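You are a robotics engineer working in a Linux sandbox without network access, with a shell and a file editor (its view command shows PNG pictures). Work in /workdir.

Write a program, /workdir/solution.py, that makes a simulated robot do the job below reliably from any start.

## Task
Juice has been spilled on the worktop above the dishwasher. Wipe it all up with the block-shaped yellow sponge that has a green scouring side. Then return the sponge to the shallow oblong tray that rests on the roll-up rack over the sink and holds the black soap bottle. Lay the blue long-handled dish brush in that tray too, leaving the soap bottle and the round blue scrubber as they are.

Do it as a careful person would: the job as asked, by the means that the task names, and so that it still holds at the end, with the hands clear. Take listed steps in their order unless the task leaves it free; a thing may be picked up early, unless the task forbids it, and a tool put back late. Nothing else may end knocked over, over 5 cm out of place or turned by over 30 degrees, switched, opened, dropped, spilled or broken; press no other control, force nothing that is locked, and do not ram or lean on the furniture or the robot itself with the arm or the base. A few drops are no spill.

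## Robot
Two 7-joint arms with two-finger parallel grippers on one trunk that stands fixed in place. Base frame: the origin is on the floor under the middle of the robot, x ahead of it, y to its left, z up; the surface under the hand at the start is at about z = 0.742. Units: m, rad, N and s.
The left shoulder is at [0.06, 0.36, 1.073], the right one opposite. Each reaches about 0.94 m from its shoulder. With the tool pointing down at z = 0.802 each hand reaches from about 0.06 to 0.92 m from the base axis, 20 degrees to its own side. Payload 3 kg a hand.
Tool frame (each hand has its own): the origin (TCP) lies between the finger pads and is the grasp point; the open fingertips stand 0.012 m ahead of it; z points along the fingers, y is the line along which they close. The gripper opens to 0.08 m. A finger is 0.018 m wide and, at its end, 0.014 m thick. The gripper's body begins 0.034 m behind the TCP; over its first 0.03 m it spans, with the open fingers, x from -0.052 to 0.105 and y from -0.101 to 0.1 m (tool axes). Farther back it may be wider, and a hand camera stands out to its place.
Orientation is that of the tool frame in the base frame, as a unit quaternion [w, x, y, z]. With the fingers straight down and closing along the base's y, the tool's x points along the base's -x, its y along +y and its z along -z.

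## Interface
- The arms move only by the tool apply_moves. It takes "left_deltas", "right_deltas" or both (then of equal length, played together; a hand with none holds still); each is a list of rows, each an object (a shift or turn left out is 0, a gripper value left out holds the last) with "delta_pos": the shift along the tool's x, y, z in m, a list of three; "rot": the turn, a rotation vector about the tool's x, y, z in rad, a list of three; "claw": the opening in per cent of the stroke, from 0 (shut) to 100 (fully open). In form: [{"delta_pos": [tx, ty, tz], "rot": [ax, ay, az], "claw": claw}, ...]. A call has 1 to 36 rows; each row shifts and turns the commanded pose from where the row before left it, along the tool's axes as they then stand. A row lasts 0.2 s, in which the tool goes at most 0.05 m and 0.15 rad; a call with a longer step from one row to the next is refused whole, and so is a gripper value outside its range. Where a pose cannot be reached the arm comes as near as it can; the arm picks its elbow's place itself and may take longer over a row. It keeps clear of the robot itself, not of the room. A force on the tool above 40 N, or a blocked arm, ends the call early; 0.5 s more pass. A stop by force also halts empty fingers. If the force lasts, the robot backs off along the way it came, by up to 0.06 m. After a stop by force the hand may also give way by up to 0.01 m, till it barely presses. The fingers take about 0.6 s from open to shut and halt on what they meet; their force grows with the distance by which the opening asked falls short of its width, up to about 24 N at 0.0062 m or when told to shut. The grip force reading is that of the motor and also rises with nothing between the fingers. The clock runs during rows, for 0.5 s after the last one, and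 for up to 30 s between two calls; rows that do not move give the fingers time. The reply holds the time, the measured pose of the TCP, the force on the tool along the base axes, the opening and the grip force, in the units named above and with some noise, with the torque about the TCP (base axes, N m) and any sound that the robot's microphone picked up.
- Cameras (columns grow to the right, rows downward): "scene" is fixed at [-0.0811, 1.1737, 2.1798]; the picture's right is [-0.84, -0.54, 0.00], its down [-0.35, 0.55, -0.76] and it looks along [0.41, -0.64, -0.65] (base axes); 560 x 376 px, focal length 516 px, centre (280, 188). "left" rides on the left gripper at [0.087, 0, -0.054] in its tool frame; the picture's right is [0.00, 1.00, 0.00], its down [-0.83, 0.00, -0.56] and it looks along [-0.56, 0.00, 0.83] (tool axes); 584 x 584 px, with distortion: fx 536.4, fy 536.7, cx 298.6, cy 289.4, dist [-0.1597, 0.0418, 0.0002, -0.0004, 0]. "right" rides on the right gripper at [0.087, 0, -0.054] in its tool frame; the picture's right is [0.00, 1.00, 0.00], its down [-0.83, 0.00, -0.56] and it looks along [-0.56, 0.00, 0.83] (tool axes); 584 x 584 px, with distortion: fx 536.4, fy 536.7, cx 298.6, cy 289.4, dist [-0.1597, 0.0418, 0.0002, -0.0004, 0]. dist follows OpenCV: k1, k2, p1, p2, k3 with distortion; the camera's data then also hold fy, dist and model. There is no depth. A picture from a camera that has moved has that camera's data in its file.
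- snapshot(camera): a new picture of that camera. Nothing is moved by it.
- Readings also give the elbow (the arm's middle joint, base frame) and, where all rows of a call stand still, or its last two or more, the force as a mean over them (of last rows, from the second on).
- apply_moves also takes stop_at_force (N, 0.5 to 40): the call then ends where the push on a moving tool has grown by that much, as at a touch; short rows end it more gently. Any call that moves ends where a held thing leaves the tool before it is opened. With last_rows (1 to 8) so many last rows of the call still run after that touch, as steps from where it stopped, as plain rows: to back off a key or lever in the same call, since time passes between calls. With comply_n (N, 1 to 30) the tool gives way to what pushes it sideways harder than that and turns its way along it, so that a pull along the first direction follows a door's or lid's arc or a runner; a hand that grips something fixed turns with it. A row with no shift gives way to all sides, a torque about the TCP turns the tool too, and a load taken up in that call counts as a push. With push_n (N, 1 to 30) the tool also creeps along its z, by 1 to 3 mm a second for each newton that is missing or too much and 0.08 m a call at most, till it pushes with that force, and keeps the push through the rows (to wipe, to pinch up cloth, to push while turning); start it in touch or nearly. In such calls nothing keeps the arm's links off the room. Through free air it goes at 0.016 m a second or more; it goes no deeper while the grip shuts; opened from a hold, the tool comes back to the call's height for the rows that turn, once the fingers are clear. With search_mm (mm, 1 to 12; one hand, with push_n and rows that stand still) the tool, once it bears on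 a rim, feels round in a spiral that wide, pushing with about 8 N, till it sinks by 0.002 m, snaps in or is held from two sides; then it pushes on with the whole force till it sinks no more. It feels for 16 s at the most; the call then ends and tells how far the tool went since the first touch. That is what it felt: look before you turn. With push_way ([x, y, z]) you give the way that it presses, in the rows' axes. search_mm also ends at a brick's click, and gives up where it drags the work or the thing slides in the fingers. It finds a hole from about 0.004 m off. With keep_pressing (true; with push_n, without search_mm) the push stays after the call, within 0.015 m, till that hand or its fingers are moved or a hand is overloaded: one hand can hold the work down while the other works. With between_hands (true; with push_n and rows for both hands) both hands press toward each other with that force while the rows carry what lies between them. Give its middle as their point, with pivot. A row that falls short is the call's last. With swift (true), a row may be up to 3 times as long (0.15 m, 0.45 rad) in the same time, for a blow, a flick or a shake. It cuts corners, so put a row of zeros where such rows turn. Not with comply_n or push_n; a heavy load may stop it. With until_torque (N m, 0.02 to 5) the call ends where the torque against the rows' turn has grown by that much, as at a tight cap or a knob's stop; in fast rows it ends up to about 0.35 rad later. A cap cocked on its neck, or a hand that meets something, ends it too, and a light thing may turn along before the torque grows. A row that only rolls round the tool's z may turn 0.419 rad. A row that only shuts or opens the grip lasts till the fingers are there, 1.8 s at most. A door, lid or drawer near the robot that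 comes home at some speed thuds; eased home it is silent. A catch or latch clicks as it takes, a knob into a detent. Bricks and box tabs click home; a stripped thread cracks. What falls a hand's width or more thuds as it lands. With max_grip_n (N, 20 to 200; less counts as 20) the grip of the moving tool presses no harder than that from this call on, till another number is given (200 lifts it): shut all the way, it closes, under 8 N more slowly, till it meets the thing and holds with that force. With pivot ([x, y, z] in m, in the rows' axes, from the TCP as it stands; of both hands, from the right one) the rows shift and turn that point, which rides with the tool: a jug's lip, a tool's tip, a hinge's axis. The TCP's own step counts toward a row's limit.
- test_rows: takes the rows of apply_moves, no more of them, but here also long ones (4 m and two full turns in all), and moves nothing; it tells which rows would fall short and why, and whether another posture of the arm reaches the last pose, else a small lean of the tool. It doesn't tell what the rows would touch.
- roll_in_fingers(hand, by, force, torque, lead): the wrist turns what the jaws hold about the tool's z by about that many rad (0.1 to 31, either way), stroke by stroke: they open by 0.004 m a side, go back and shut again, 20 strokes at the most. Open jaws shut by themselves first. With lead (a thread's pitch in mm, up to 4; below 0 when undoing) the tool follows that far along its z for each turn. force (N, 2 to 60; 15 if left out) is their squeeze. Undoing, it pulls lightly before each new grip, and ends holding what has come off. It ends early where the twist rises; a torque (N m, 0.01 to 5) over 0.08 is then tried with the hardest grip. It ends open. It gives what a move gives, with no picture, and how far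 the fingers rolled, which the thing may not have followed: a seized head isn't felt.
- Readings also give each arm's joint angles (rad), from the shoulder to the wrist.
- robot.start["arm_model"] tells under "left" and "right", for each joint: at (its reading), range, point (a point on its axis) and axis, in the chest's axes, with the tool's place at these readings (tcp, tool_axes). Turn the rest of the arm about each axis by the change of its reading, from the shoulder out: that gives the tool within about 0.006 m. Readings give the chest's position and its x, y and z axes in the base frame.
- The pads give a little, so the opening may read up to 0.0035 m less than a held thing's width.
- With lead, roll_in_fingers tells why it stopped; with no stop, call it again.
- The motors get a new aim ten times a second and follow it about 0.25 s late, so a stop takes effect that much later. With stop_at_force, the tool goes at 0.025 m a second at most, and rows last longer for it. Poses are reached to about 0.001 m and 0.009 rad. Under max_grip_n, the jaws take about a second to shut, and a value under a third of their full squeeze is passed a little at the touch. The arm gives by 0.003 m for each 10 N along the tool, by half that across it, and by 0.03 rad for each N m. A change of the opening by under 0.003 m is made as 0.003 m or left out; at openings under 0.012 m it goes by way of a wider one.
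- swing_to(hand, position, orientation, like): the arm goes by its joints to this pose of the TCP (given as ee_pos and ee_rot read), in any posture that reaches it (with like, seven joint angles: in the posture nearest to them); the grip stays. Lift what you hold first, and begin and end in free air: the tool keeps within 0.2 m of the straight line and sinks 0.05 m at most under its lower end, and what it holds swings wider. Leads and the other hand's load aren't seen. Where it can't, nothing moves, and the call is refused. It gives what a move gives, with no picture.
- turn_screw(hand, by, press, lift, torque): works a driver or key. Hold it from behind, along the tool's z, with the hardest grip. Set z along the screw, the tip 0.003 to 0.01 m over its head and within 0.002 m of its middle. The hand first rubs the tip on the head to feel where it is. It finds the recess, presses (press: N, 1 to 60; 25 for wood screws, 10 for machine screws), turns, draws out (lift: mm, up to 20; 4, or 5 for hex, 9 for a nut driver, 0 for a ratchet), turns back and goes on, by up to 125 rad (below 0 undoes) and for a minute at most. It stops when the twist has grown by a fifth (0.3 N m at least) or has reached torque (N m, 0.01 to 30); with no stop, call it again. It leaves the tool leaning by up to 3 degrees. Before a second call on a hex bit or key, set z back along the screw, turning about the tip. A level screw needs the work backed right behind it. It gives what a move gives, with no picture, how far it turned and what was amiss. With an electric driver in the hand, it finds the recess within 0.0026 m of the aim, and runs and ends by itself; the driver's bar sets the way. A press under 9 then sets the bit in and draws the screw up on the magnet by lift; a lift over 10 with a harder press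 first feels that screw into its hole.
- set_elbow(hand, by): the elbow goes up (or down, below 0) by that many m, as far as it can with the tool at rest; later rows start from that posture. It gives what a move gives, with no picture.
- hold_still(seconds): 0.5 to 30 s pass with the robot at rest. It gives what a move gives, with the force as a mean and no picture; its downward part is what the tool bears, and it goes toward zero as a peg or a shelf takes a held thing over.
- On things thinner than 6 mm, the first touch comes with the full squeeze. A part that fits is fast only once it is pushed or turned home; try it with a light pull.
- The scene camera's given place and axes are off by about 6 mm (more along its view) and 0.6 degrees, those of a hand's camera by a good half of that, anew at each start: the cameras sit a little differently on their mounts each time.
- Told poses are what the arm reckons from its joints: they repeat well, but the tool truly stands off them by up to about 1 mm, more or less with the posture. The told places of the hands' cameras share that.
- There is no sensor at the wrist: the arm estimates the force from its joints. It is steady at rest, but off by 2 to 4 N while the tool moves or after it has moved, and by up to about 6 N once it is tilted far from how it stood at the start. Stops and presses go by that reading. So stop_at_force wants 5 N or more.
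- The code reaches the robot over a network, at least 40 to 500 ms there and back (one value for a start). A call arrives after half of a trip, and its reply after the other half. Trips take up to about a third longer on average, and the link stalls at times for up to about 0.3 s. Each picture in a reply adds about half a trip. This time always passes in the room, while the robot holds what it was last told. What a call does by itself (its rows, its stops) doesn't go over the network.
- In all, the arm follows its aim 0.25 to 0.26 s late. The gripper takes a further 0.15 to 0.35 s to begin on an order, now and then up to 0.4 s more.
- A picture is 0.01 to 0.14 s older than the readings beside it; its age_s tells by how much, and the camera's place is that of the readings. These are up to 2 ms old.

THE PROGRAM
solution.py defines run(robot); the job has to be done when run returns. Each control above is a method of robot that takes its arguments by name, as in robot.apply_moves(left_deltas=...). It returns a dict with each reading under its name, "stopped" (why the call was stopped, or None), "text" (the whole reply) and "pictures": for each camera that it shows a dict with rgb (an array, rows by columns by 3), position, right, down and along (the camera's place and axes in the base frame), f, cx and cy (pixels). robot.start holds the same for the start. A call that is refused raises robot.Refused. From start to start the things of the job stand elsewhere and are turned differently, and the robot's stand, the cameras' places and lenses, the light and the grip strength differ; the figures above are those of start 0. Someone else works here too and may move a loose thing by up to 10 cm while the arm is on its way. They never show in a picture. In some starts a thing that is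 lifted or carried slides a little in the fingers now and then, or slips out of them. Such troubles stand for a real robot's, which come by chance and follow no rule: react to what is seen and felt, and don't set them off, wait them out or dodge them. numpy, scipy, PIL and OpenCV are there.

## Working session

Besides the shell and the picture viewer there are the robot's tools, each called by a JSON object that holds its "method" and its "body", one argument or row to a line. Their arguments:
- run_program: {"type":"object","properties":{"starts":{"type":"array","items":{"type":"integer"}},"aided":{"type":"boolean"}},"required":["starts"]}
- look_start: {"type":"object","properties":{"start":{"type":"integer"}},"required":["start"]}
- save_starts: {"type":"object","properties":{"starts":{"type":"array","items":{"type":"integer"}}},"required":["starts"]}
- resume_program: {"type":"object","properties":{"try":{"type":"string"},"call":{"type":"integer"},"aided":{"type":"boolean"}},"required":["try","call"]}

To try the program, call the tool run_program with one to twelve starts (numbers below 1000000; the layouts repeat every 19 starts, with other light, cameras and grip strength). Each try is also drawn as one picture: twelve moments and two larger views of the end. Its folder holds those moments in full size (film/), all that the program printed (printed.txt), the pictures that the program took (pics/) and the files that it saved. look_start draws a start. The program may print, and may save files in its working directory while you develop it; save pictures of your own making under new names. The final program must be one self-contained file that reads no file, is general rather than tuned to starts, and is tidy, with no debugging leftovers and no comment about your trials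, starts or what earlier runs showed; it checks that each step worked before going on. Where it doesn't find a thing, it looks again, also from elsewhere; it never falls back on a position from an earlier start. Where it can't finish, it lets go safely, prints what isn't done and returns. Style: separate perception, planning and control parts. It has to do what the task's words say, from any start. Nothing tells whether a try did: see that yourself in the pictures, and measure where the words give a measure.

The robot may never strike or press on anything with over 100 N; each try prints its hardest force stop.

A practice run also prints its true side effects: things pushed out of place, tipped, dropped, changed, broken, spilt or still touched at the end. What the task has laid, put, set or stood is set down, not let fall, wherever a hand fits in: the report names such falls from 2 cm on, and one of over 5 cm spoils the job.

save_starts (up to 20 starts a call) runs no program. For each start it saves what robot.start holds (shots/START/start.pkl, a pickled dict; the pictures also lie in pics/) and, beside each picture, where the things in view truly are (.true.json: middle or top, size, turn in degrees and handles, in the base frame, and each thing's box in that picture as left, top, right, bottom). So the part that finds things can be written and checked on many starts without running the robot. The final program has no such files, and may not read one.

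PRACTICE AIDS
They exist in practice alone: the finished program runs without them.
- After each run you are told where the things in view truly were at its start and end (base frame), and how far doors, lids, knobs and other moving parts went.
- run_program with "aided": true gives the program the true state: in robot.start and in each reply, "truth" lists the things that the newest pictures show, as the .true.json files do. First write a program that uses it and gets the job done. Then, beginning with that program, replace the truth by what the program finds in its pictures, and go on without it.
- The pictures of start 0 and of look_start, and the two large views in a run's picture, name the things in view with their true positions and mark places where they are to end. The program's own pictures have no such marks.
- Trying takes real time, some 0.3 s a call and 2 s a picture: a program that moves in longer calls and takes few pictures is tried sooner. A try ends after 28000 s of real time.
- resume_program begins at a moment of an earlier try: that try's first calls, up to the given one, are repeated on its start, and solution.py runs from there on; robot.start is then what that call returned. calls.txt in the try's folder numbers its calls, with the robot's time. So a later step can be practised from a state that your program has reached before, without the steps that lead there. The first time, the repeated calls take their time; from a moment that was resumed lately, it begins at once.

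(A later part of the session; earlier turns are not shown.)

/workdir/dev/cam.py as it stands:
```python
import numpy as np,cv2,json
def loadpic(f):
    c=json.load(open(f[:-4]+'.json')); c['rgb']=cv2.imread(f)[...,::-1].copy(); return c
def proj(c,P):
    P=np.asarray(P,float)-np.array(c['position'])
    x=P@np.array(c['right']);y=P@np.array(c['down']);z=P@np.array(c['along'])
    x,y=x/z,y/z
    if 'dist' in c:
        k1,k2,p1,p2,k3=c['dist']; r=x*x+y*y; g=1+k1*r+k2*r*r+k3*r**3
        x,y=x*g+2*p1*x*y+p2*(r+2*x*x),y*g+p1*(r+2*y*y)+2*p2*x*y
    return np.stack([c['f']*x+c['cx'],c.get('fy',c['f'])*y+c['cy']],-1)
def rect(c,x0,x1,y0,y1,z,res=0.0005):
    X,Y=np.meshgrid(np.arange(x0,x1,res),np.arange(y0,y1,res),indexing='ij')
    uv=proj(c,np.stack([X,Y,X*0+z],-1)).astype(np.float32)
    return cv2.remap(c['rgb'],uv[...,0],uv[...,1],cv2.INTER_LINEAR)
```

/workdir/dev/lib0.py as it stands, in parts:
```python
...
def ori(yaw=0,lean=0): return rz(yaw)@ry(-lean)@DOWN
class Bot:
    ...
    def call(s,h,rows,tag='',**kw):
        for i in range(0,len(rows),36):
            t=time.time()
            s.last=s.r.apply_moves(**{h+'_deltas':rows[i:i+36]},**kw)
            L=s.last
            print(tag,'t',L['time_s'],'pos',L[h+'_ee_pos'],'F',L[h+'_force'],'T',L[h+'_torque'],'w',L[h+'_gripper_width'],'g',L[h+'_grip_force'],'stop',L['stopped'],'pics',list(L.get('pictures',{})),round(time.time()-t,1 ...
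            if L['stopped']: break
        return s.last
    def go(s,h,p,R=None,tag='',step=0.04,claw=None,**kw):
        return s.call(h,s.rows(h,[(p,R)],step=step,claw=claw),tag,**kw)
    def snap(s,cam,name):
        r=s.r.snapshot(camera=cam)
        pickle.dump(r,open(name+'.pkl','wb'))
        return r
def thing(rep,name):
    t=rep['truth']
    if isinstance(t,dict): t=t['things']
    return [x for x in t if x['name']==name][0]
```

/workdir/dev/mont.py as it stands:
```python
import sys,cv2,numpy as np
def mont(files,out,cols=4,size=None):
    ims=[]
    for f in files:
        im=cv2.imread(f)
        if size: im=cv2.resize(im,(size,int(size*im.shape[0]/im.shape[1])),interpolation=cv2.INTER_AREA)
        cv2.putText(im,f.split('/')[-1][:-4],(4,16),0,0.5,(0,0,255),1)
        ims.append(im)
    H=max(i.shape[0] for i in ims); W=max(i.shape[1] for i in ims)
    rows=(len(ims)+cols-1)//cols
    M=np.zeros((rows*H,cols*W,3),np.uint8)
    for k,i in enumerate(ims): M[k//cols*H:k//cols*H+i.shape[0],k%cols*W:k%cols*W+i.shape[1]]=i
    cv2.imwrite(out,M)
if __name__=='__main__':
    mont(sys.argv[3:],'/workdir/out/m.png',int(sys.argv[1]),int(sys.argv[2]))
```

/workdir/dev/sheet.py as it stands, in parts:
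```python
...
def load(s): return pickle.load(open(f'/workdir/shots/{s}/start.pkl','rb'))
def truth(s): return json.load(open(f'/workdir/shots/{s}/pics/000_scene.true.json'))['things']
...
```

View /workdir/out/m.png

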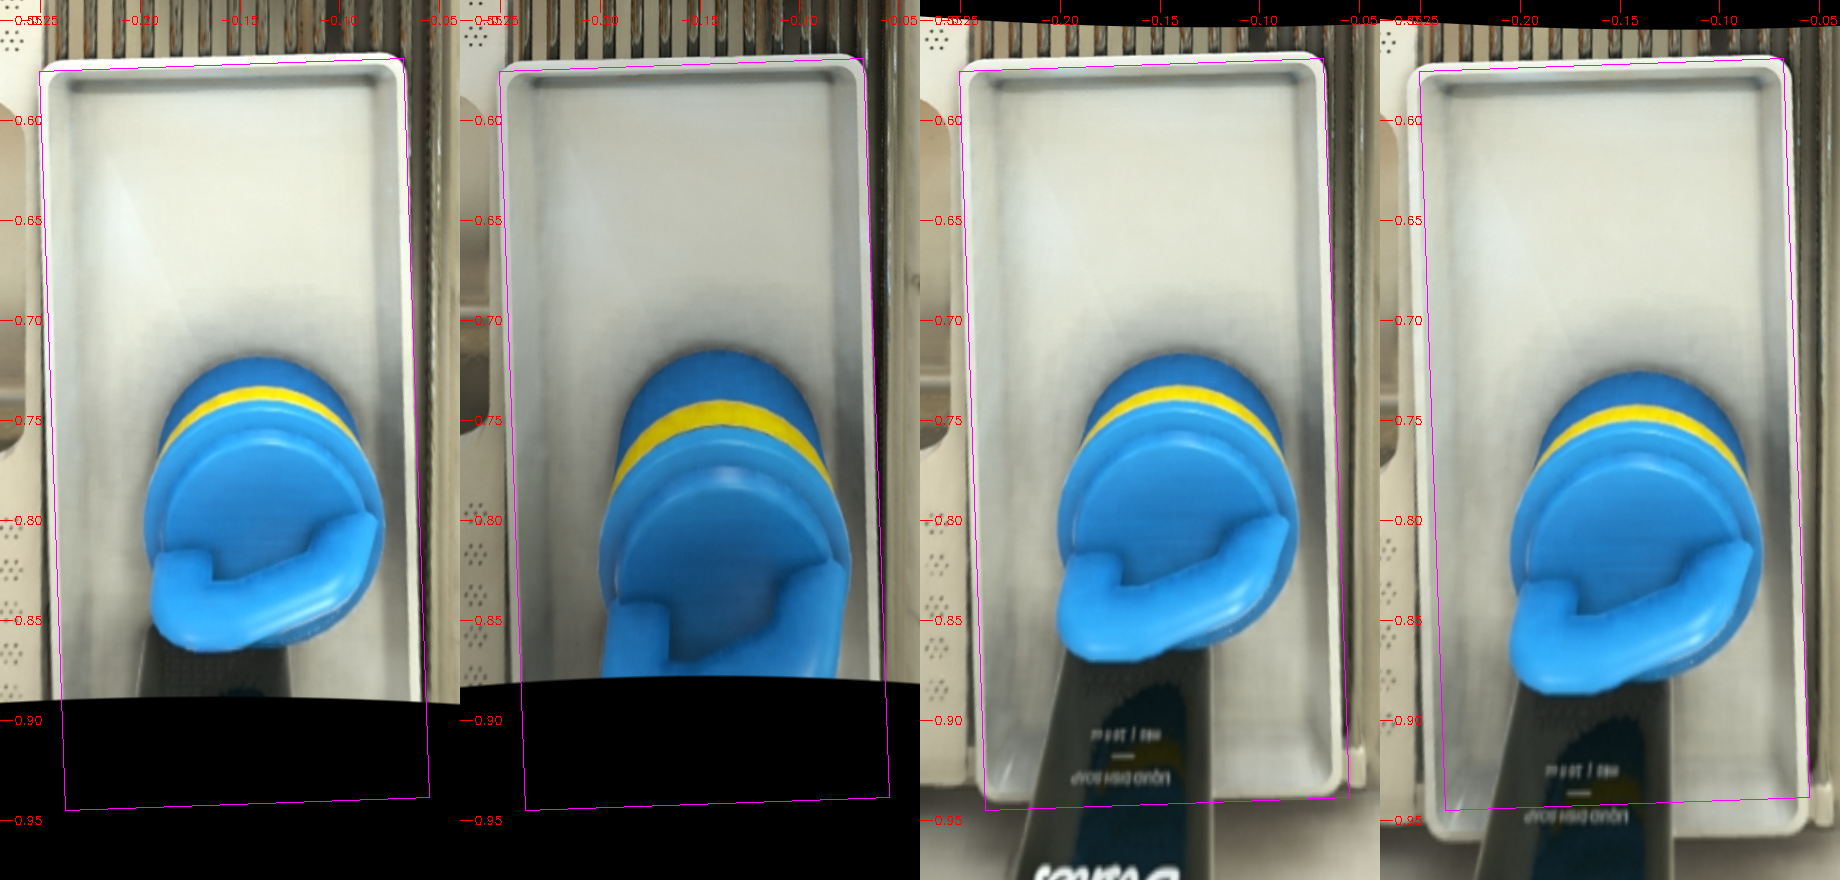

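```bash
cd /workdir; cat > dev/colors.py <<'E'
import sys; sys.path.insert(0,'dev')
from cam import *; from sheet import load,truth
def hsv(c,P):
    uv=proj(c,P); u,v=np.round(uv).astype(int)
    im=c['rgb']
    if not(3<=u<im.shape[1]-3 and 3<=v<im.shape[0]-3): return '      -     '
    m=np.median(im[v-1:v+2,u-1:u+2].reshape(-1,3),0).astype(np.float32)/255
    h=cv2.cvtColor(m[None,None],cv2.COLOR_RGB2HSV)[0,0]
    return '%3d/%.2f/%.2f'%tuple(h)
for s in range(19):
    d=load(s); t={x['name']:x for x in truth(s)}
    sp=np.array(t['sponge']['centre']); off=sp-[0.58,0.35,0.929]
    br=t['dish brush']; a=np.radians(br['yaw']); cap=np.array(br['centre'])+[0.08*np.cos(a),0.08*np.sin(a),0.025]
    for cam in ['scene','left']:
        c=d['pictures'][cam]
        print('%2d'%s,cam[0],'g',hsv(c,sp+[0,0,0.014]),'b',hsv(c,cap),'j',hsv(c,off+[0.524,0.165,0.915]),'m',hsv(c,off+[0.6,0.17,0.915]),'s',hsv(d['pictures']['right' if cam=='left' else cam],off+[0.755,-0.138,0.985]))
E
python3 dev/colors.py
```

```text
 0 s g 135/0.70/0.26 b 195/0.79/0.59 j  32/0.53/0.60 m  42/0.21/0.78 s  55/0.07/0.82
 0 l g 136/0.73/0.31 b 195/0.78/0.69 j       -      m  54/0.14/0.92 s 205/0.80/0.77
 1 s g 135/0.69/0.31 b 196/0.73/0.51 j  33/0.51/0.64 m  48/0.13/0.81 s 206/0.76/0.65
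 1 l g 136/0.70/0.35 b 196/0.72/0.62 j       -      m  47/0.11/0.90 s 203/0.79/0.71
 2 s g 132/0.72/0.25 b 196/0.71/0.52 j  27/0.56/0.63 m  31/0.25/0.79 s 204/0.74/0.63
 2 l g 138/0.76/0.25 b 199/0.78/0.53 j  31/0.46/0.58 m  49/0.12/0.74 s 206/0.78/0.78
 3 s g 134/0.75/0.31 b 192/0.79/0.69 j  30/0.57/0.70 m  39/0.21/0.88 s 202/0.73/0.66
 3 l g 134/0.71/0.33 b 194/0.79/0.69 j       -      m  56/0.14/0.87 s 204/0.78/0.67
 4 s g 131/0.74/0.29 b 190/0.75/0.56 j  31/0.59/0.67 m  40/0.26/0.80 s 201/0.74/0.63
 4 l g 130/0.70/0.26 b 193/0.79/0.56 j  31/0.57/0.58 m  39/0.25/0.73 s 199/0.75/0.75
 5 s g 137/0.79/0.22 b 194/0.76/0.56 j  33/0.53/0.55 m  47/0.19/0.70 s 205/0.80/0.54
 5 l g       -      b 193/0.78/0.62 j       -      m  42/0.20/0.80 s 204/0.78/0.73
 6 s g 132/0.70/0.38 b 196/0.76/0.56 j  35/0.51/0.68 m  53/0.16/0.72 s 201/0.76/0.83
 6 l g 134/0.71/0.39 b       -      j  35/0.48/0.72 m  59/0.12/0.79 s       -     
 7 s g 136/0.83/0.18 b  36/0.15/0.49 j  31/0.54/0.40 m  33/0.14/0.50 s 207/0.80/0.39
 7 l g 139/0.76/0.29 b 198/0.72/0.48 j       -      m 125/0.05/0.74 s 205/0.80/0.66
 8 s g 134/0.71/0.33 b 193/0.73/0.49 j  35/0.51/0.71 m  57/0.12/0.88 s 201/0.66/0.83
 8 l g 127/0.67/0.29 b 191/0.67/0.51 j  30/0.58/0.72 m  35/0.26/0.91 s 204/0.80/0.77
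 9 s g 135/0.74/0.31 b 195/0.75/0.58 j  32/0.51/0.65 m  44/0.18/0.84 s 203/0.77/0.66
 9 l g 130/0.66/0.36 b 195/0.74/0.67 j  32/0.51/0.70 m  47/0.19/0.93 s 204/0.77/0.68
10 s g 135/0.76/0.26 b 194/0.81/0.73 j  32/0.53/0.65 m  48/0.18/0.82 s 204/0.76/0.71
10 l g 133/0.71/0.25 b       -      j       -      m  49/0.19/0.83 s 204/0.78/0.70
11 s g 132/0.71/0.38 b 193/0.73/0.62 j  34/0.50/0.76 m  45/0.12/0.84 s 200/0.71/0.79
11 l g 132/0.68/0.36 b 196/0.74/0.71 j  31/0.52/0.80 m  42/0.21/0.93 s 200/0.75/0.82
12 s g 128/0.68/0.28 b 190/0.39/0.48 j  32/0.57/0.64 m  43/0.28/0.84 s 197/0.49/0.78
12 l g 130/0.67/0.26 b  47/0.12/0.17 j  30/0.56/0.58 m  38/0.26/0.78 s 202/0.79/0.69
13 s g 135/0.79/0.27 b 193/0.82/0.62 j  33/0.52/0.64 m  47/0.16/0.81 s 204/0.76/0.69
13 l g 135/0.72/0.31 b 194/0.81/0.57 j       -      m  47/0.18/0.87 s 206/0.79/0.72
14 s g 136/0.79/0.24 b  79/0.15/0.64 j  50/0.13/0.62 m  48/0.20/0.71 s 203/0.77/0.58
14 l g       -      b 195/0.82/0.59 j       -      m       -      s 204/0.80/0.62
15 s g 135/0.72/0.37 b 195/0.58/0.58 j  35/0.47/0.70 m  53/0.14/0.74 s 206/0.77/0.66
15 l g 140/0.74/0.37 b 198/0.70/0.75 j  45/0.34/0.71 m 141/0.10/0.84 s 204/0.74/0.84
16 s g 134/0.68/0.35 b 194/0.81/0.83 j  33/0.52/0.71 m  56/0.15/0.89 s 120/0.02/0.22
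16 l g 129/0.66/0.34 b       -      j       -      m  39/0.27/1.00 s 203/0.79/0.82
17 s g 131/0.66/0.39 b 189/0.76/0.70 j  31/0.57/0.78 m  43/0.21/0.96 s 204/0.66/0.55
17 l g 132/0.71/0.28 b       -      j  31/0.55/0.64 m  46/0.21/0.83 s 204/0.78/0.65
18 s g 139/0.76/0.34 b 197/0.81/0.84 j  33/0.48/0.68 m  55/0.11/0.90 s 204/0.81/0.89
18 l g 136/0.74/0.34 b 195/0.82/0.75 j  34/0.47/0.72 m  51/0.12/0.93 s 205/0.78/0.59
```

```bash
cd /workdir; cat > dev/fitshape.py <<'E'
import sys,glob; sys.path.insert(0,'dev')
from cam import *
from scipy.optimize import least_squares
from scipy.spatial.transform import Rotation as Rot
def blue(c):
    h=cv2.cvtColor(cv2.GaussianBlur(c['rgb'],(0,0),0.8).astype(np.float32)/255,cv2.COLOR_RGB2HSV)
    m=((h[...,0]>180)&(h[...,0]<215)&(h[...,1]>0.4)).astype(np.uint8)
    m=cv2.morphologyEx(m,cv2.MORPH_CLOSE,cv2.getStructuringElement(cv2.MORPH_ELLIPSE,(13,13)))
    return m
def undist(c,uv):
    K=np.array([[c['f'],0,c['cx']],[0,c['fy'],c['cy']],[0,0,1]])
    return cv2.undistortPoints(uv.astype(np.float64)[:,None],K,np.array(c['dist']))[:,0]
def ring(c,n,r,k=20):
    n=np.array([np.cos(n),0,np.sin(n)]); a=np.array([0,1.,0]); b=np.cross(n,a); t=np.arange(k)*2*np.pi/k
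    return np.array([c[0],0,c[1]])+r*(np.cos(t)[:,None]*a+np.sin(t)[:,None]*b)
def parts(s):
    tilt,zb,rb,z1,r1,z2,r2,z3,r3=s[:9]
    ax=np.pi/2+tilt; d=np.array([np.cos(ax),np.sin(ax)]); o=np.array([0,zb])
    P=[np.vstack([ring(o,ax,rb),ring(o+d*z1,ax,r1*0.9)]),np.vstack([ring(o+d*z1,ax,r1),ring(o+d*z2,ax,r2),ring(o+d*z3,ax,r3)])]
    H=s[9:].reshape(-1,3)
    for i in range(len(H)-1):
        if i==1: continue
        a=np.arctan2(H[i+1,1]-H[i,1],H[i+1,0]-H[i,0])
        P.append(np.vstack([ring(H[i],a,H[i,2],12),ring(H[i+1],a,H[i+1,2],12)]))
    return P
def sd(polys,q):
    out=[]
    for p in polys:
        idx=cv2.convexHull((p*500).astype(np.float32),returnPoints=False)[:,0]; h=p[idx]
        e=np.roll(h,-1,0)-h; n=np.stack([e[:,1],-e[:,0]],1); n/=np.linalg.norm(n,axis=1)[:,None]+1e-12
        out.append((q@n.T-(h*n).sum(1)).max(1))
    return np.min(out,0)
fs=['runs/003_start0/pics/%03d_left.png'%i for i in (9,12,14,17,19,21)]
V=[]
for f in fs:
    c=loadpic(f); m=blue(c)
    cs=[k[:,0] for k in cv2.findContours(m,cv2.RETR_EXTERNAL,cv2.CHAIN_APPROX_NONE)[0] if cv2.contourArea(k)>300 and k[:,0,1].min()<450]
    uv=np.vstack(cs)[::3]; V.append((c,uv,undist(c,uv)))
s0=np.array([0,0.002,0.027,0.035,0.02,0.048,0.02,0.054,0.014, 0.01,0.05,0.006, 0.055,0.05,0.006, 0.075,0.046,0.006, 0.11,0.038,0.006,0.15,0.02,0.006,0.185,0.005,0.004])
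def pin(c,P,dc):
    Rc=np.array([c['right'],c['down'],c['along']]); Q=(P-c['position'])@Rc.T
    Q=Rot.from_rotvec(dc[3:]).apply(Q)+dc[:3]
    return Q[:,:2]/Q[:,2:]
def world(x): 
    R=Rot.from_rotvec([0,0,x[2]]).as_matrix()
    return [p@R.T+[x[0],x[1],0.915] for p in parts(x[9:])]
def res(x):
    W=world(x); r=[sd([pin(c,p,x[3:9]) for p in W],q)*536+0.5 for c,uv,q in V]
    return np.concatenate(r+[x[3:6]/0.001,x[6:9]/0.002,(x[10:]-s0[1:])/0.003])
x0=np.r_[0.694,0.305,np.radians(21),np.zeros(6),s0]
r=least_squares(res,x0,loss='soft_l1',x_scale=0.001,diff_step=None,max_nfev=60)
np.set_printoptions(precision=4,suppress=True)
x=r.x; print(x[:2],np.degrees(x[2]),x[3:9]); print(x[9:18]); print(x[18:].reshape(-1,3)); print(np.median(abs(r.fun)))
ims=[]
for c,uv,q in V:
    im=c['rgb'].copy()
    for p in world(x):
        n=pin(c,p,x[3:9]); cc=dict(c,position=[0,0,0],right=[1,0,0],down=[0,1,0],along=[0,0,1])
        cv2.polylines(im,[cv2.convexHull(np.round(proj(cc,np.c_[n,np.ones(len(n))])).astype(np.int32))],True,(255,0,0),1)
    ims.append(im[50:480,50:500])
cv2.imwrite('out/m.png',np.vstack([np.hstack(ims[:3]),np.hstack(ims[3:])])[...,::-1])
E
time python3 dev/fitshape.py
```

```text
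[0.6924 0.3036] 21.41642375627691 [-0.0018  0.003   0.0026  0.0034  0.0054  0.0025]
[-0.0928  0.0015  0.0307  0.0392  0.0236  0.0488  0.023   0.054   0.014 ]
[[0.0101 0.051  0.0072]
 [0.0546 0.049  0.0063]
 [0.0757 0.0488 0.005 ]
 [0.1163 0.0358 0.007 ]
 [0.1733 0.0097 0.0058]
 [0.1879 0.0002 0.0035]]
0.8958050950138564
real	0m8.707s
user	0m9.554s
sys	0m0.307s
```

View /workdir/out/m.png

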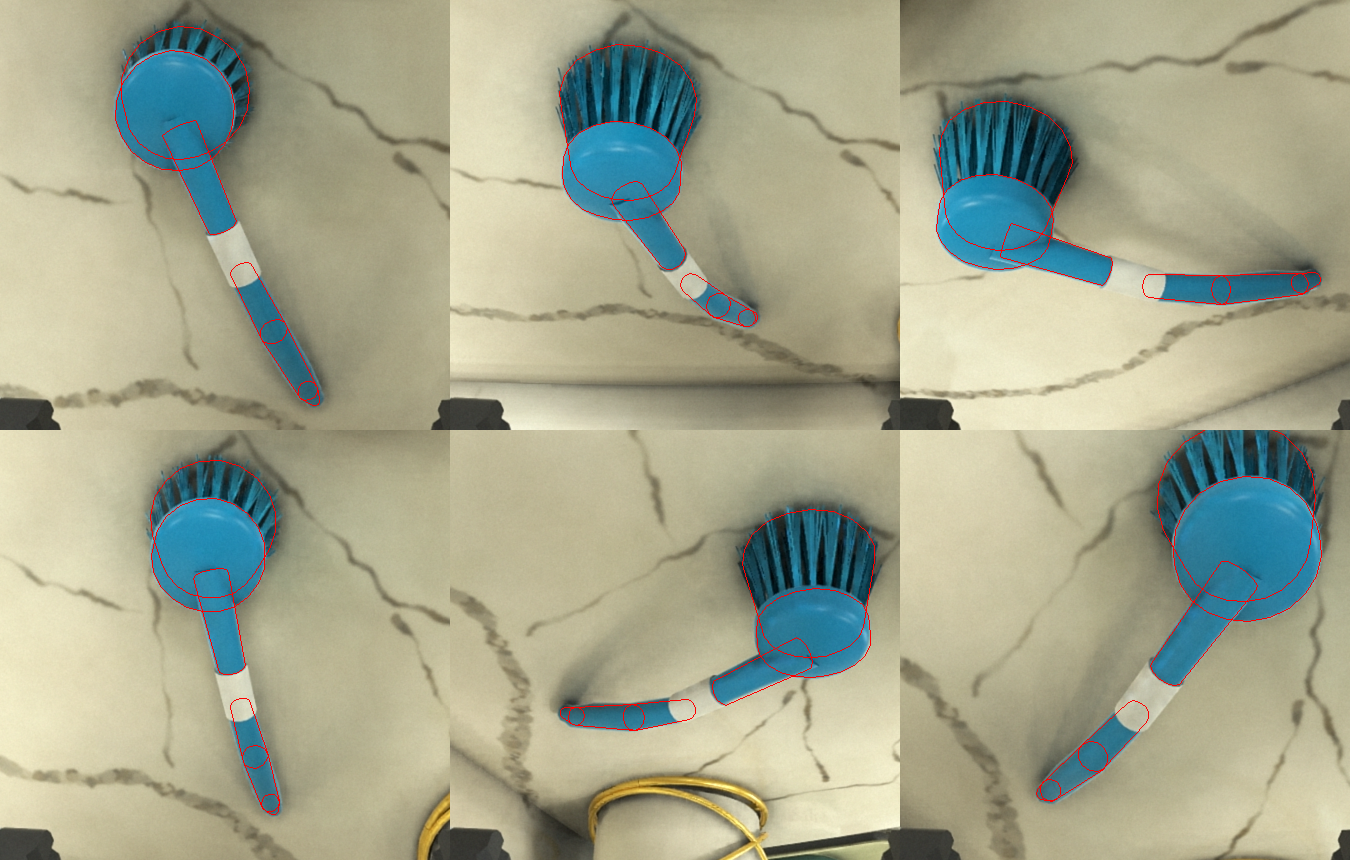

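```bash
cd /workdir; mkdir -p src; cat > dev/fitscr.py <<'E'
import sys,glob; sys.path.insert(0,'dev')
from cam import *; from sheet import load,truth
from scipy.optimize import least_squares
exec(open('dev/fitshape.py').read().split("fs=[")[0])
V=[]
for s in range(19):
    d=load(s); t={x['name']:x for x in truth(s)}
    off=np.array(t['sponge']['centre'])-[0.58,0.35,0.929]
    for cam in ['right','scene']:
        c=d['pictures'][cam]
        if cam=='scene': continue
        if s in(6,11,12,15,17): continue
        m=blue(c); m=cv2.morphologyEx(m,cv2.MORPH_CLOSE,np.ones((25,25)))
        k=max(cv2.findContours(m,cv2.RETR_EXTERNAL,cv2.CHAIN_APPROX_NONE)[0],key=cv2.contourArea)[::8,0]
        k=k[(k[:,0]<580)&(k[:,1]<580)]
        V.append((c,k,undist(c,k),off+[0.778,-0.138,0.932]))
def scr(s):
    r0,z1,r1,z2,r2=s[:5]
    P=[np.vstack([ring((0,0.002),np.pi/2,r0,32),ring((0,z1),np.pi/2,r1,32),ring((0,z2),np.pi/2,r2,32)])]
    H=s[5:].reshape(-1,3)
    P.append(np.array([[x,y*w,z] for x,z,w in H for y in(-1,1)]+[[-0.045,0,0.05],[0.045,0,0.05]]))
    return P
R=Rot.from_rotvec([0,0,np.radians(-78)]).as_matrix()
s0=np.array([0.05,0.041,0.054,0.05,0.053, -0.045,0.07,0.008,-0.025,0.088,0.008,0.03,0.094,0.008,0.047,0.085,0.008])
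def res(x):
    P=[p@R.T for p in scr(x)]
    return np.concatenate([sd([pin(c,p+o,np.zeros(6)) for p in P],q)*536+0.5 for c,k,q,o in V]+[(x-s0)/0.001])
r=least_squares(res,s0,loss='soft_l1',x_scale=0.001,f_scale=3); np.set_printoptions(precision=4,suppress=True); print(r.x,np.median(abs(r.fun)))
ims=[]
for c,k,q,o in V[:12]:
    im=c['rgb'].copy()
    for p in scr(r.x): cv2.polylines(im,[cv2.convexHull(np.round(proj(c,p@R.T+o)).astype(np.int32))],True,(255,0,0),1)
    u,v=np.round(proj(c,o+[0,0,0.04])).astype(int); im=cv2.copyMakeBorder(im,130,130,130,130,0); ims.append(im[v:v+260,u:u+260])
cv2.imwrite('out/m.png',np.vstack([np.hstack(ims[:6]),np.hstack(ims[6:])])[...,::-1])
E
python3 dev/fitscr.py
```

```text
Traceback (most recent call last):
  File "/workdir/dev/fitscr.py", line 28, in <module>
    r=least_squares(res,s0,loss='soft_l1',x_scale=0.001,f_scale=3); np.set_printoptions(precision=4,suppress=True); print(r.x,np.median(abs(r.fun)))
  File "/workdir/dev/fitscr.py", line 27, in res
    return np.concatenate([sd([pin(c,p+o,np.zeros(6)) for p in P],q)*536+0.5 for c,k,q,o in V]+[(x-s0)/0.001])
                               ^^^
NameError: name 'pin' is not defined. Did you mean: 'bin'?
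```

View /workdir/out/m.png

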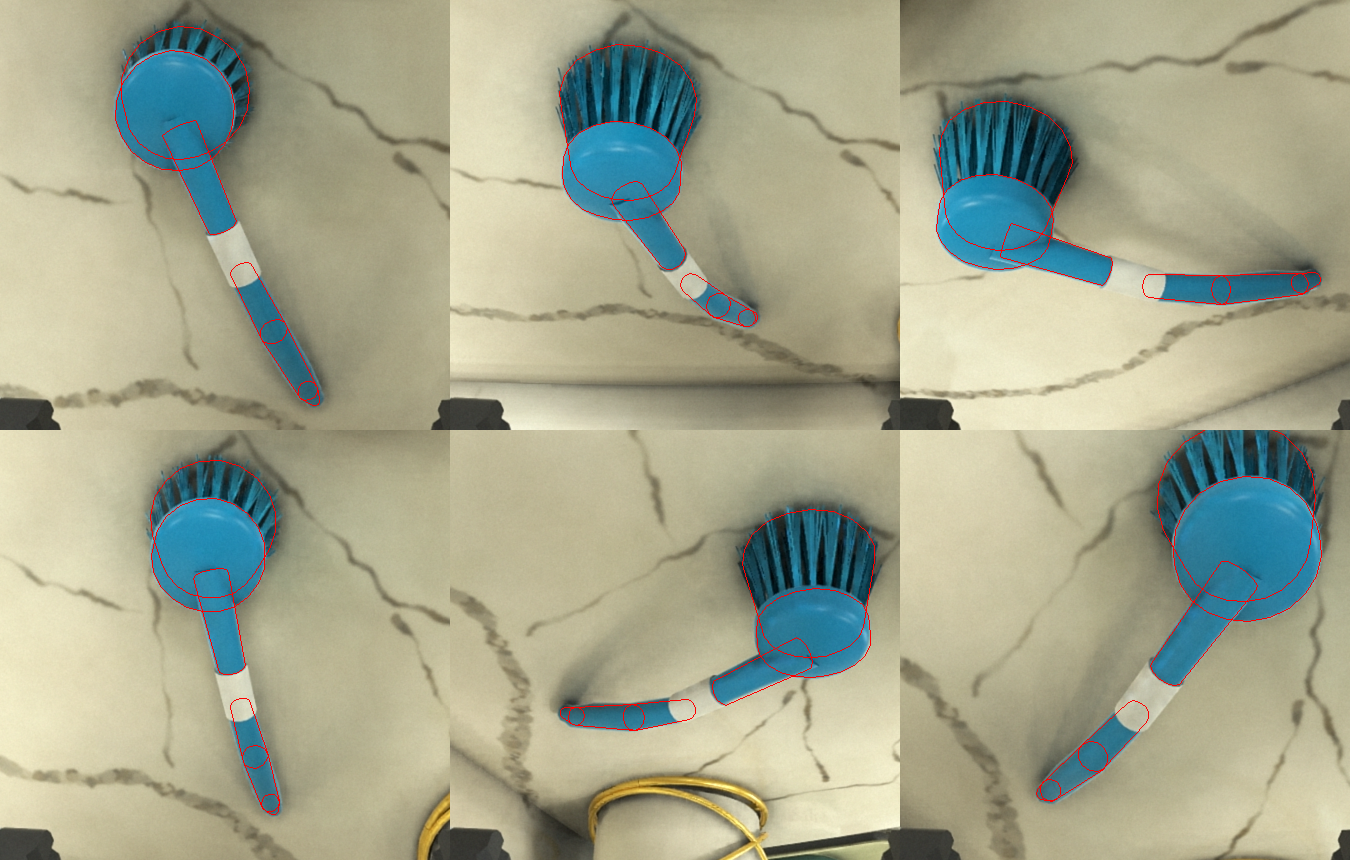

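```bash
cd /workdir; sed -i 's/^V=\[\]$/V=[]\ndef pin(c,P,dc):\n    Q=(P-c["position"])@np.array([c["right"],c["down"],c["along"]]).T\n    return Q[:,:2]\/Q[:,2:]/' dev/fitscr.py; python3 dev/fitscr.py; cp out/m.png out/scr.png
cat > dev/e4.py <<'E'
def run(robot):
    b=Bot(robot)
    a=np.radians(21.2); head=np.array([0.6924,0.3036,0.915]); neck=head+[0.045*np.cos(a),0.045*np.sin(a),0.052]
    R=ori(a,0)
    rows=b.rows('left',[(neck+[0,0,0.1],R),(neck,R),([0.95,0.2,0.97],R),([0.6,0.1,0.97],ori(2.5,0))],step=1,turn=5)
    r=robot.test_rows(left_deltas=rows); print({k:v for k,v in r.items() if k not in('truth',)})
    r=robot.test_rows(left_deltas=rows[:2]); print(r['text'])
    b.go('right',[0.45,-0.3,1.15],ori(0,0))
    b.go('left',neck+[0,0,0.08],R); b.snap('left','hover')
    b.go('left',neck,R,step=0.02,claw=60); b.snap('left','pre')
    r=b.call('left',[{'claw':0}],'close')
    b.go('left',neck+[0,0,0.04],R,step=0.02)
    r=b.snap('left','held'); print(thing(r,'dish brush'))
    st=np.array([0.6,0.06,0.967])
    b.go('left',st+[0,0,0.04],ori(0,0))
    b.go('left',st+[0,0,0.008],ori(0,0),step=0.02)
    r=b.go('left',st+[0,0,-0.01],ori(0,0),step=0.002,stop_at_force=5)
    r=b.snap('left','down'); print(thing(r,'dish brush'))
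    r=b.call('left',[{'claw':60}],'open')
    b.go('left',st+[0,0,0.08],ori(0,0))
    r=b.snap('left','rel'); print(thing(r,'dish brush'))
    # head grasp, leaning
    cap=st+[-0.041,0,-0.004]; R=ori(0,0.45)
    b.go('left',cap-0.06*R[:,2],R,claw=100); b.go('left',cap,R,step=0.02)
    r=b.call('left',[{'claw':0}],'close')
    b.go('left',cap+[0,0,0.04],R,step=0.02)
    r=b.snap('left','held2'); print(thing(r,'dish brush'))
    b.go('left',cap+[0,0.1,0.04],R)
    r=b.snap('left','held3'); print(thing(r,'dish brush'))
    r=b.call('left',[{'claw':100}],'drop')
    robot.hold_still(seconds=2)
    b.go('left',cap+[0,0.1,0.14],ori(0,0))
    r=b.snap('left','dropped'); print(thing(r,'dish brush'))
E
cat dev/lib0.py dev/e4.py > solution.py
```

```text
[ 0.0521  0.0448  0.0545  0.0513  0.0524 -0.0362  0.0653  0.0007 -0.0281
  0.0686  0.0044  0.028   0.1775  0.0061  0.0405  0.0594  0.007 ] 3.717439840680311
```

{"method": "run_program", "body": {
  "starts": [0],
  "aided": true
}}

```text
start 0: the program ran to its end; ended at 31 s after 28 calls; force stops 0; side effects: none; picture: runs/006_start0/film.png
truly, at the start (base frame, m): sponge middle [0.58, 0.35, 0.929]; dish brush middle [0.769, 0.334, 0.94], turned -159.0 degrees; scrubber grip middle [0.778, -0.138, 1.0], turned -78.0 degrees; soap pump middle [0.892, -0.166, 1.147], slid to -0.0 (shut 0.0, open 0.011); rack rod middle [0.703, -0.122, 0.925], turned to 0.0 degrees (shut 0.0, open 42.0); rack rod middle [0.703, -0.137, 0.925], turned to 0.0 degrees (shut 0.0, open 42.0); rack rod middle [0.703, -0.107, 0.925], turned to 0.0 degrees (shut 0.0, open 42.0); rack rod middle [0.703, -0.152, 0.925], turned to -0.0 degrees (shut 0.0, open 42.0); rack rod middle [0.703, -0.092, 0.925], turned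 to -0.0 degrees (shut 0.0, open 42.0); rack rod middle [0.703, -0.167, 0.925], turned to -0.0 degrees (shut 0.0, open 42.0); rack rod middle [0.703, -0.077, 0.925], turned to -0.0 degrees (shut 0.0, open 42.0); rack rod middle [0.703, -0.182, 0.925], turned to 0.0 degrees (shut 0.0, open 42.0); rack rod middle [0.703, -0.061, 0.925], turned to 0.0 degrees (shut 0.0, open 42.0); pot scrubber middle [0.778, -0.138, 0.953]; rack rod middle [0.703, -0.197, 0.925], turned to -0.0 degrees (shut 0.0, open 42.0); rack rod middle [0.703, -0.046, 0.925], turned to -0.0 degrees (shut 0.0, open 42.0)
truly, at the end (base frame, m): sponge middle [0.58, 0.35, 0.929]; sponge tray top [0.757, -0.153, 0.932], turned -90.0 degrees; dish brush middle [0.61, 0.129, 0.94], turned 166.0 degrees; rack rod middle [0.703, -0.046, 0.925], turned to -0.0 degrees (shut 0.0, open 42.0); rack rod middle [0.703, -0.061, 0.925], turned to 0.0 degrees (shut 0.0, open 42.0); rack rod middle [0.703, -0.077, 0.925], turned to -0.0 degrees (shut 0.0, open 42.0); pull-down spray head middle [0.741, -0.456, 1.174], slid to -0.0 (shut 0.0, open 0.058); rack rod middle [0.703, -0.092, 0.925], turned to -0.0 degrees (shut 0.0, open 42.0); roll-up drying rack middle [0.703, -0.288, 0.924], turned -90.0 degrees; rack rod middle [0.703, -0.243, 0.925], turned to -0.0 degrees (shut 0.0, open 42.0); rack rod middle [0.703, -0.228, 0.925], turned to -0.0 degrees (shut 0.0, open 42.0); rack rod middle [0.703, -0.212, 0.925], turned to 0.0 degrees (shut 0.0, open 42.0); rack rod middle [0.703, -0.107, 0.925], turned to 0.0 degrees (shut 0.0, open 42.0); rack rod middle [0.703, -0.197, 0.925], turned to -0.0 degrees (shut 0.0, open 42.0); rack rod middle [0.703, -0.182, 0.925], turned to 0.0 degrees (shut 0.0, open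 42.0); rack rod middle [0.703, -0.122, 0.925], turned to 0.0 degrees (shut 0.0, open 42.0)
truly, parts that move: soap pump slides from 0 (shut) to 11 (open) mm: -0 at the start, -0 to -0 on the way, -0 at the end; rack rod turns from 0 (shut) to 42 (open) degrees: 0 at the start, 0 to 0 on the way, 0 at the end; rack rod turns from 0 (shut) to 42 (open) degrees: 0 at the start, 0 to 0 on the way, 0 at the end; rack rod turns from 0 (shut) to 42 (open) degrees: 0 at the start, 0 to 0 on the way, 0 at the end; rack rod turns from 0 (shut) to 42 (open) degrees: -0 at the start, -0 to -0 on the way, -0 at the end; rack rod turns from 0 (shut) to 42 (open) degrees: -0 at the start, -0 to -0 on the way, -0 at the end; rack rod turns from 0 (shut) to 42 (open) degrees: -0 at the start, -0 to -0 on the way, -0 at the end; rack rod turns from 0 (shut) to 42 (open) degrees: -0 at the start, -0 to -0 on the way, -0 at the end
.7338, 0.3207, 1.0068] F [-1.2, -0.3, 0.1] T [-0.02, -0.04, 0.16] w 0.0142 g 24.1 stop None pics [] 3.0
{'name': 'dish brush', 'centre': [0.768, 0.335, 0.981], 'size': [0.216, 0.054, 0.064], 'yaw': -159.0, 'tilt': 7, 'foot_top_z': [0.936, 1.025]}
 t 11.3 pos [0.6017, 0.0591, 1.0076] F [-0.8, 0.1, -0.9] T [0.07, -0.03, 0.13] w 0.0142 g 23.6 stop None pics [] 5.1
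 t 12.4 pos [0.5994, 0.0601, 0.9753] F [-1.2, -0.5, -0.4] T [-0.01, -0.09, 0.12] w 0.0142 g 24.7 stop None pics [] 2.9
 t 14.4 pos [0.6001, 0.06, 0.9665] F [-1.1, 0.4, 1.5] T [-0.12, -0.1, 0.06] w 0.0142 g 24.2 stop stopped in row 7 (left hand): the force on the tool changed by as much as was asked; the commanded pose now lies on the row's line, as far along as the tool got pics [] 4.5
{'name': 'dish brush', 'centre': [0.637, 0.061, 0.94], 'size': [0.216, 0.054, 0.064], 'yaw': -180.0, 'tilt': 6, 'foot_top_z': [0.896, 0.985]}
open t 16.1 pos [0.6001, 0.06, 0.9665] F [-1.2, 0.3, 1.2] T [-0.11, -0.09, 0.05] w 0.0482 g 0.1 stop None pics [] 2.8
 t 17.3 pos [0.6001, 0.0602, 1.0465] F [-0.9, 0.6, 0.1] T [-0.03, -0.01, 0.06] w 0.0482 g 0.0 stop None pics [] 2.1
{'name': 'dish brush', 'centre': [0.637, 0.061, 0.94], 'size': [0.216, 0.054, 0.064], 'yaw': 180.0, 'tilt': 6, 'foot_top_z': [0.896, 0.984]}
 t 18.9 pos [0.5326, 0.0599, 1.0168] F [-1.2, 0.5, 0.7] T [-0.03, 0.2, 0.05] w 0.08 g 0.1 stop None pics [] 2.9
 t 20.1 pos [0.5595, 0.0599, 0.9637] F [-1.7, 0.3, 1.1] T [-0.07, -0.1, 0.11] w 0.08 g 0.1 stop None pics [] 1.9
close t 22.1 pos [0.5591, 0.0602, 0.9635] F [-1.4, 0.8, 0.5] T [-0.08, 0.04, 0.07] w 0.0474 g 24.0 stop None pics [] 3.1
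 t 23.1 pos [0.5587, 0.0602, 1.0028] F [-0.3, 0.1, -0.9] T [0.09, 0.27, 0.09] w 0.0474 g 23.5 stop None pics [] 2.3
{'name': 'dish brush', 'centre': [0.637, 0.061, 0.98], 'size': [0.216, 0.054, 0.064], 'yaw': -179.0, 'tilt': 6, 'foot_top_z': [0.936, 1.024]}
 t 24.8 pos [0.5598, 0.16, 1.002] F [-0.6, -1.3, -0.1] T [0.12, 0.13, 0.09] w 0.0474 g 23.9 stop None pics [] 3.5
{'name': 'dish brush', 'centre': [0.637, 0.161, 0.975], 'size': [0.216, 0.054, 0.064], 'yaw': -179.0, 'tilt': 9, 'foot_top_z': [0.926, 1.024]}
drop t 26.5 pos [0.5599, 0.1603, 1.0028] F [-0.8, -1.4, 0.3] T [0.03, 0.11, 0.1] w 0.08 g 0.0 stop None pics [] 3.4
 t 30.7 pos [0.5589, 0.1594, 1.1033] F [-0.1, -0.2, 0.2] T [0.11, 0.04, 0.07] w 0.08 g 0.0 stop None pics [] 3.6
{'name': 'dish brush', 'centre': [0.61, 0.129, 0.94], 'size': [0.216, 0.054, 0.064], 'yaw': 166.0, 'tilt': 6, 'foot_top_z': [0.896, 0.984]}
```

```bash
cd /workdir; head -8 runs/006_start0/printed.txt | cut -c1-900; python3 dev/mont.py 4 330 $(ls runs/006_start0/pics/*.png | grep -v 000_)
```

```text
{'stopped': None, 'text': 'left hand would fall short: row 3, 4 (row 3: the arm is stretched; short by 0.111 m and 0.0 rad; another posture of the arm reaches the last pose)', 'left hand would fall short': 'row 3, 4 (row 3: the arm is stretched; short by 0.111 m and 0.0 rad; another posture of the arm reaches the last pose)', 'pictures': {}}
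every row is in reach
 t 2.3 pos [0.4497, -0.3004, 1.149] F [-1.7, -0.2, -0.6] T [0.16, -0.09, 0.11] w 0.08 g 0.0 stop None pics [] 3.1
 t 3.9 pos [0.7334, 0.3196, 1.0473] F [-1.8, -0.1, -0.1] T [0.03, -0.21, -0.01] w 0.08 g 0.0 stop None pics [] 2.8
 t 5.7 pos [0.7347, 0.3198, 0.9663] F [-1.3, 1.1, 1.3] T [-0.15, -0.04, 0.11] w 0.048 g 0.0 stop None pics [] 2.5
close t 7.7 pos [0.7347, 0.3198, 0.9665] F [-1.3, 1.1, 1.3] T [-0.18, -0.05, 0.11] w 0.0142 g 24.0 stop None pics [] 3.3
 t 8.9 pos [0.7338, 0.3207, 1.0068] F [-1.2, -0.3, 0.1] T [-0.02, -0.04, 0.16] w 0.0142 g 24.1 stop None pics [] 3.0
{'name': 'dish brush', 'centre': [0.768, 0.335, 0.981], 'size': [0.216, 0.054, 0.064], 'yaw': -159.0, 'tilt': 7, 'foot_top_z': [0.936, 1.025]}
```

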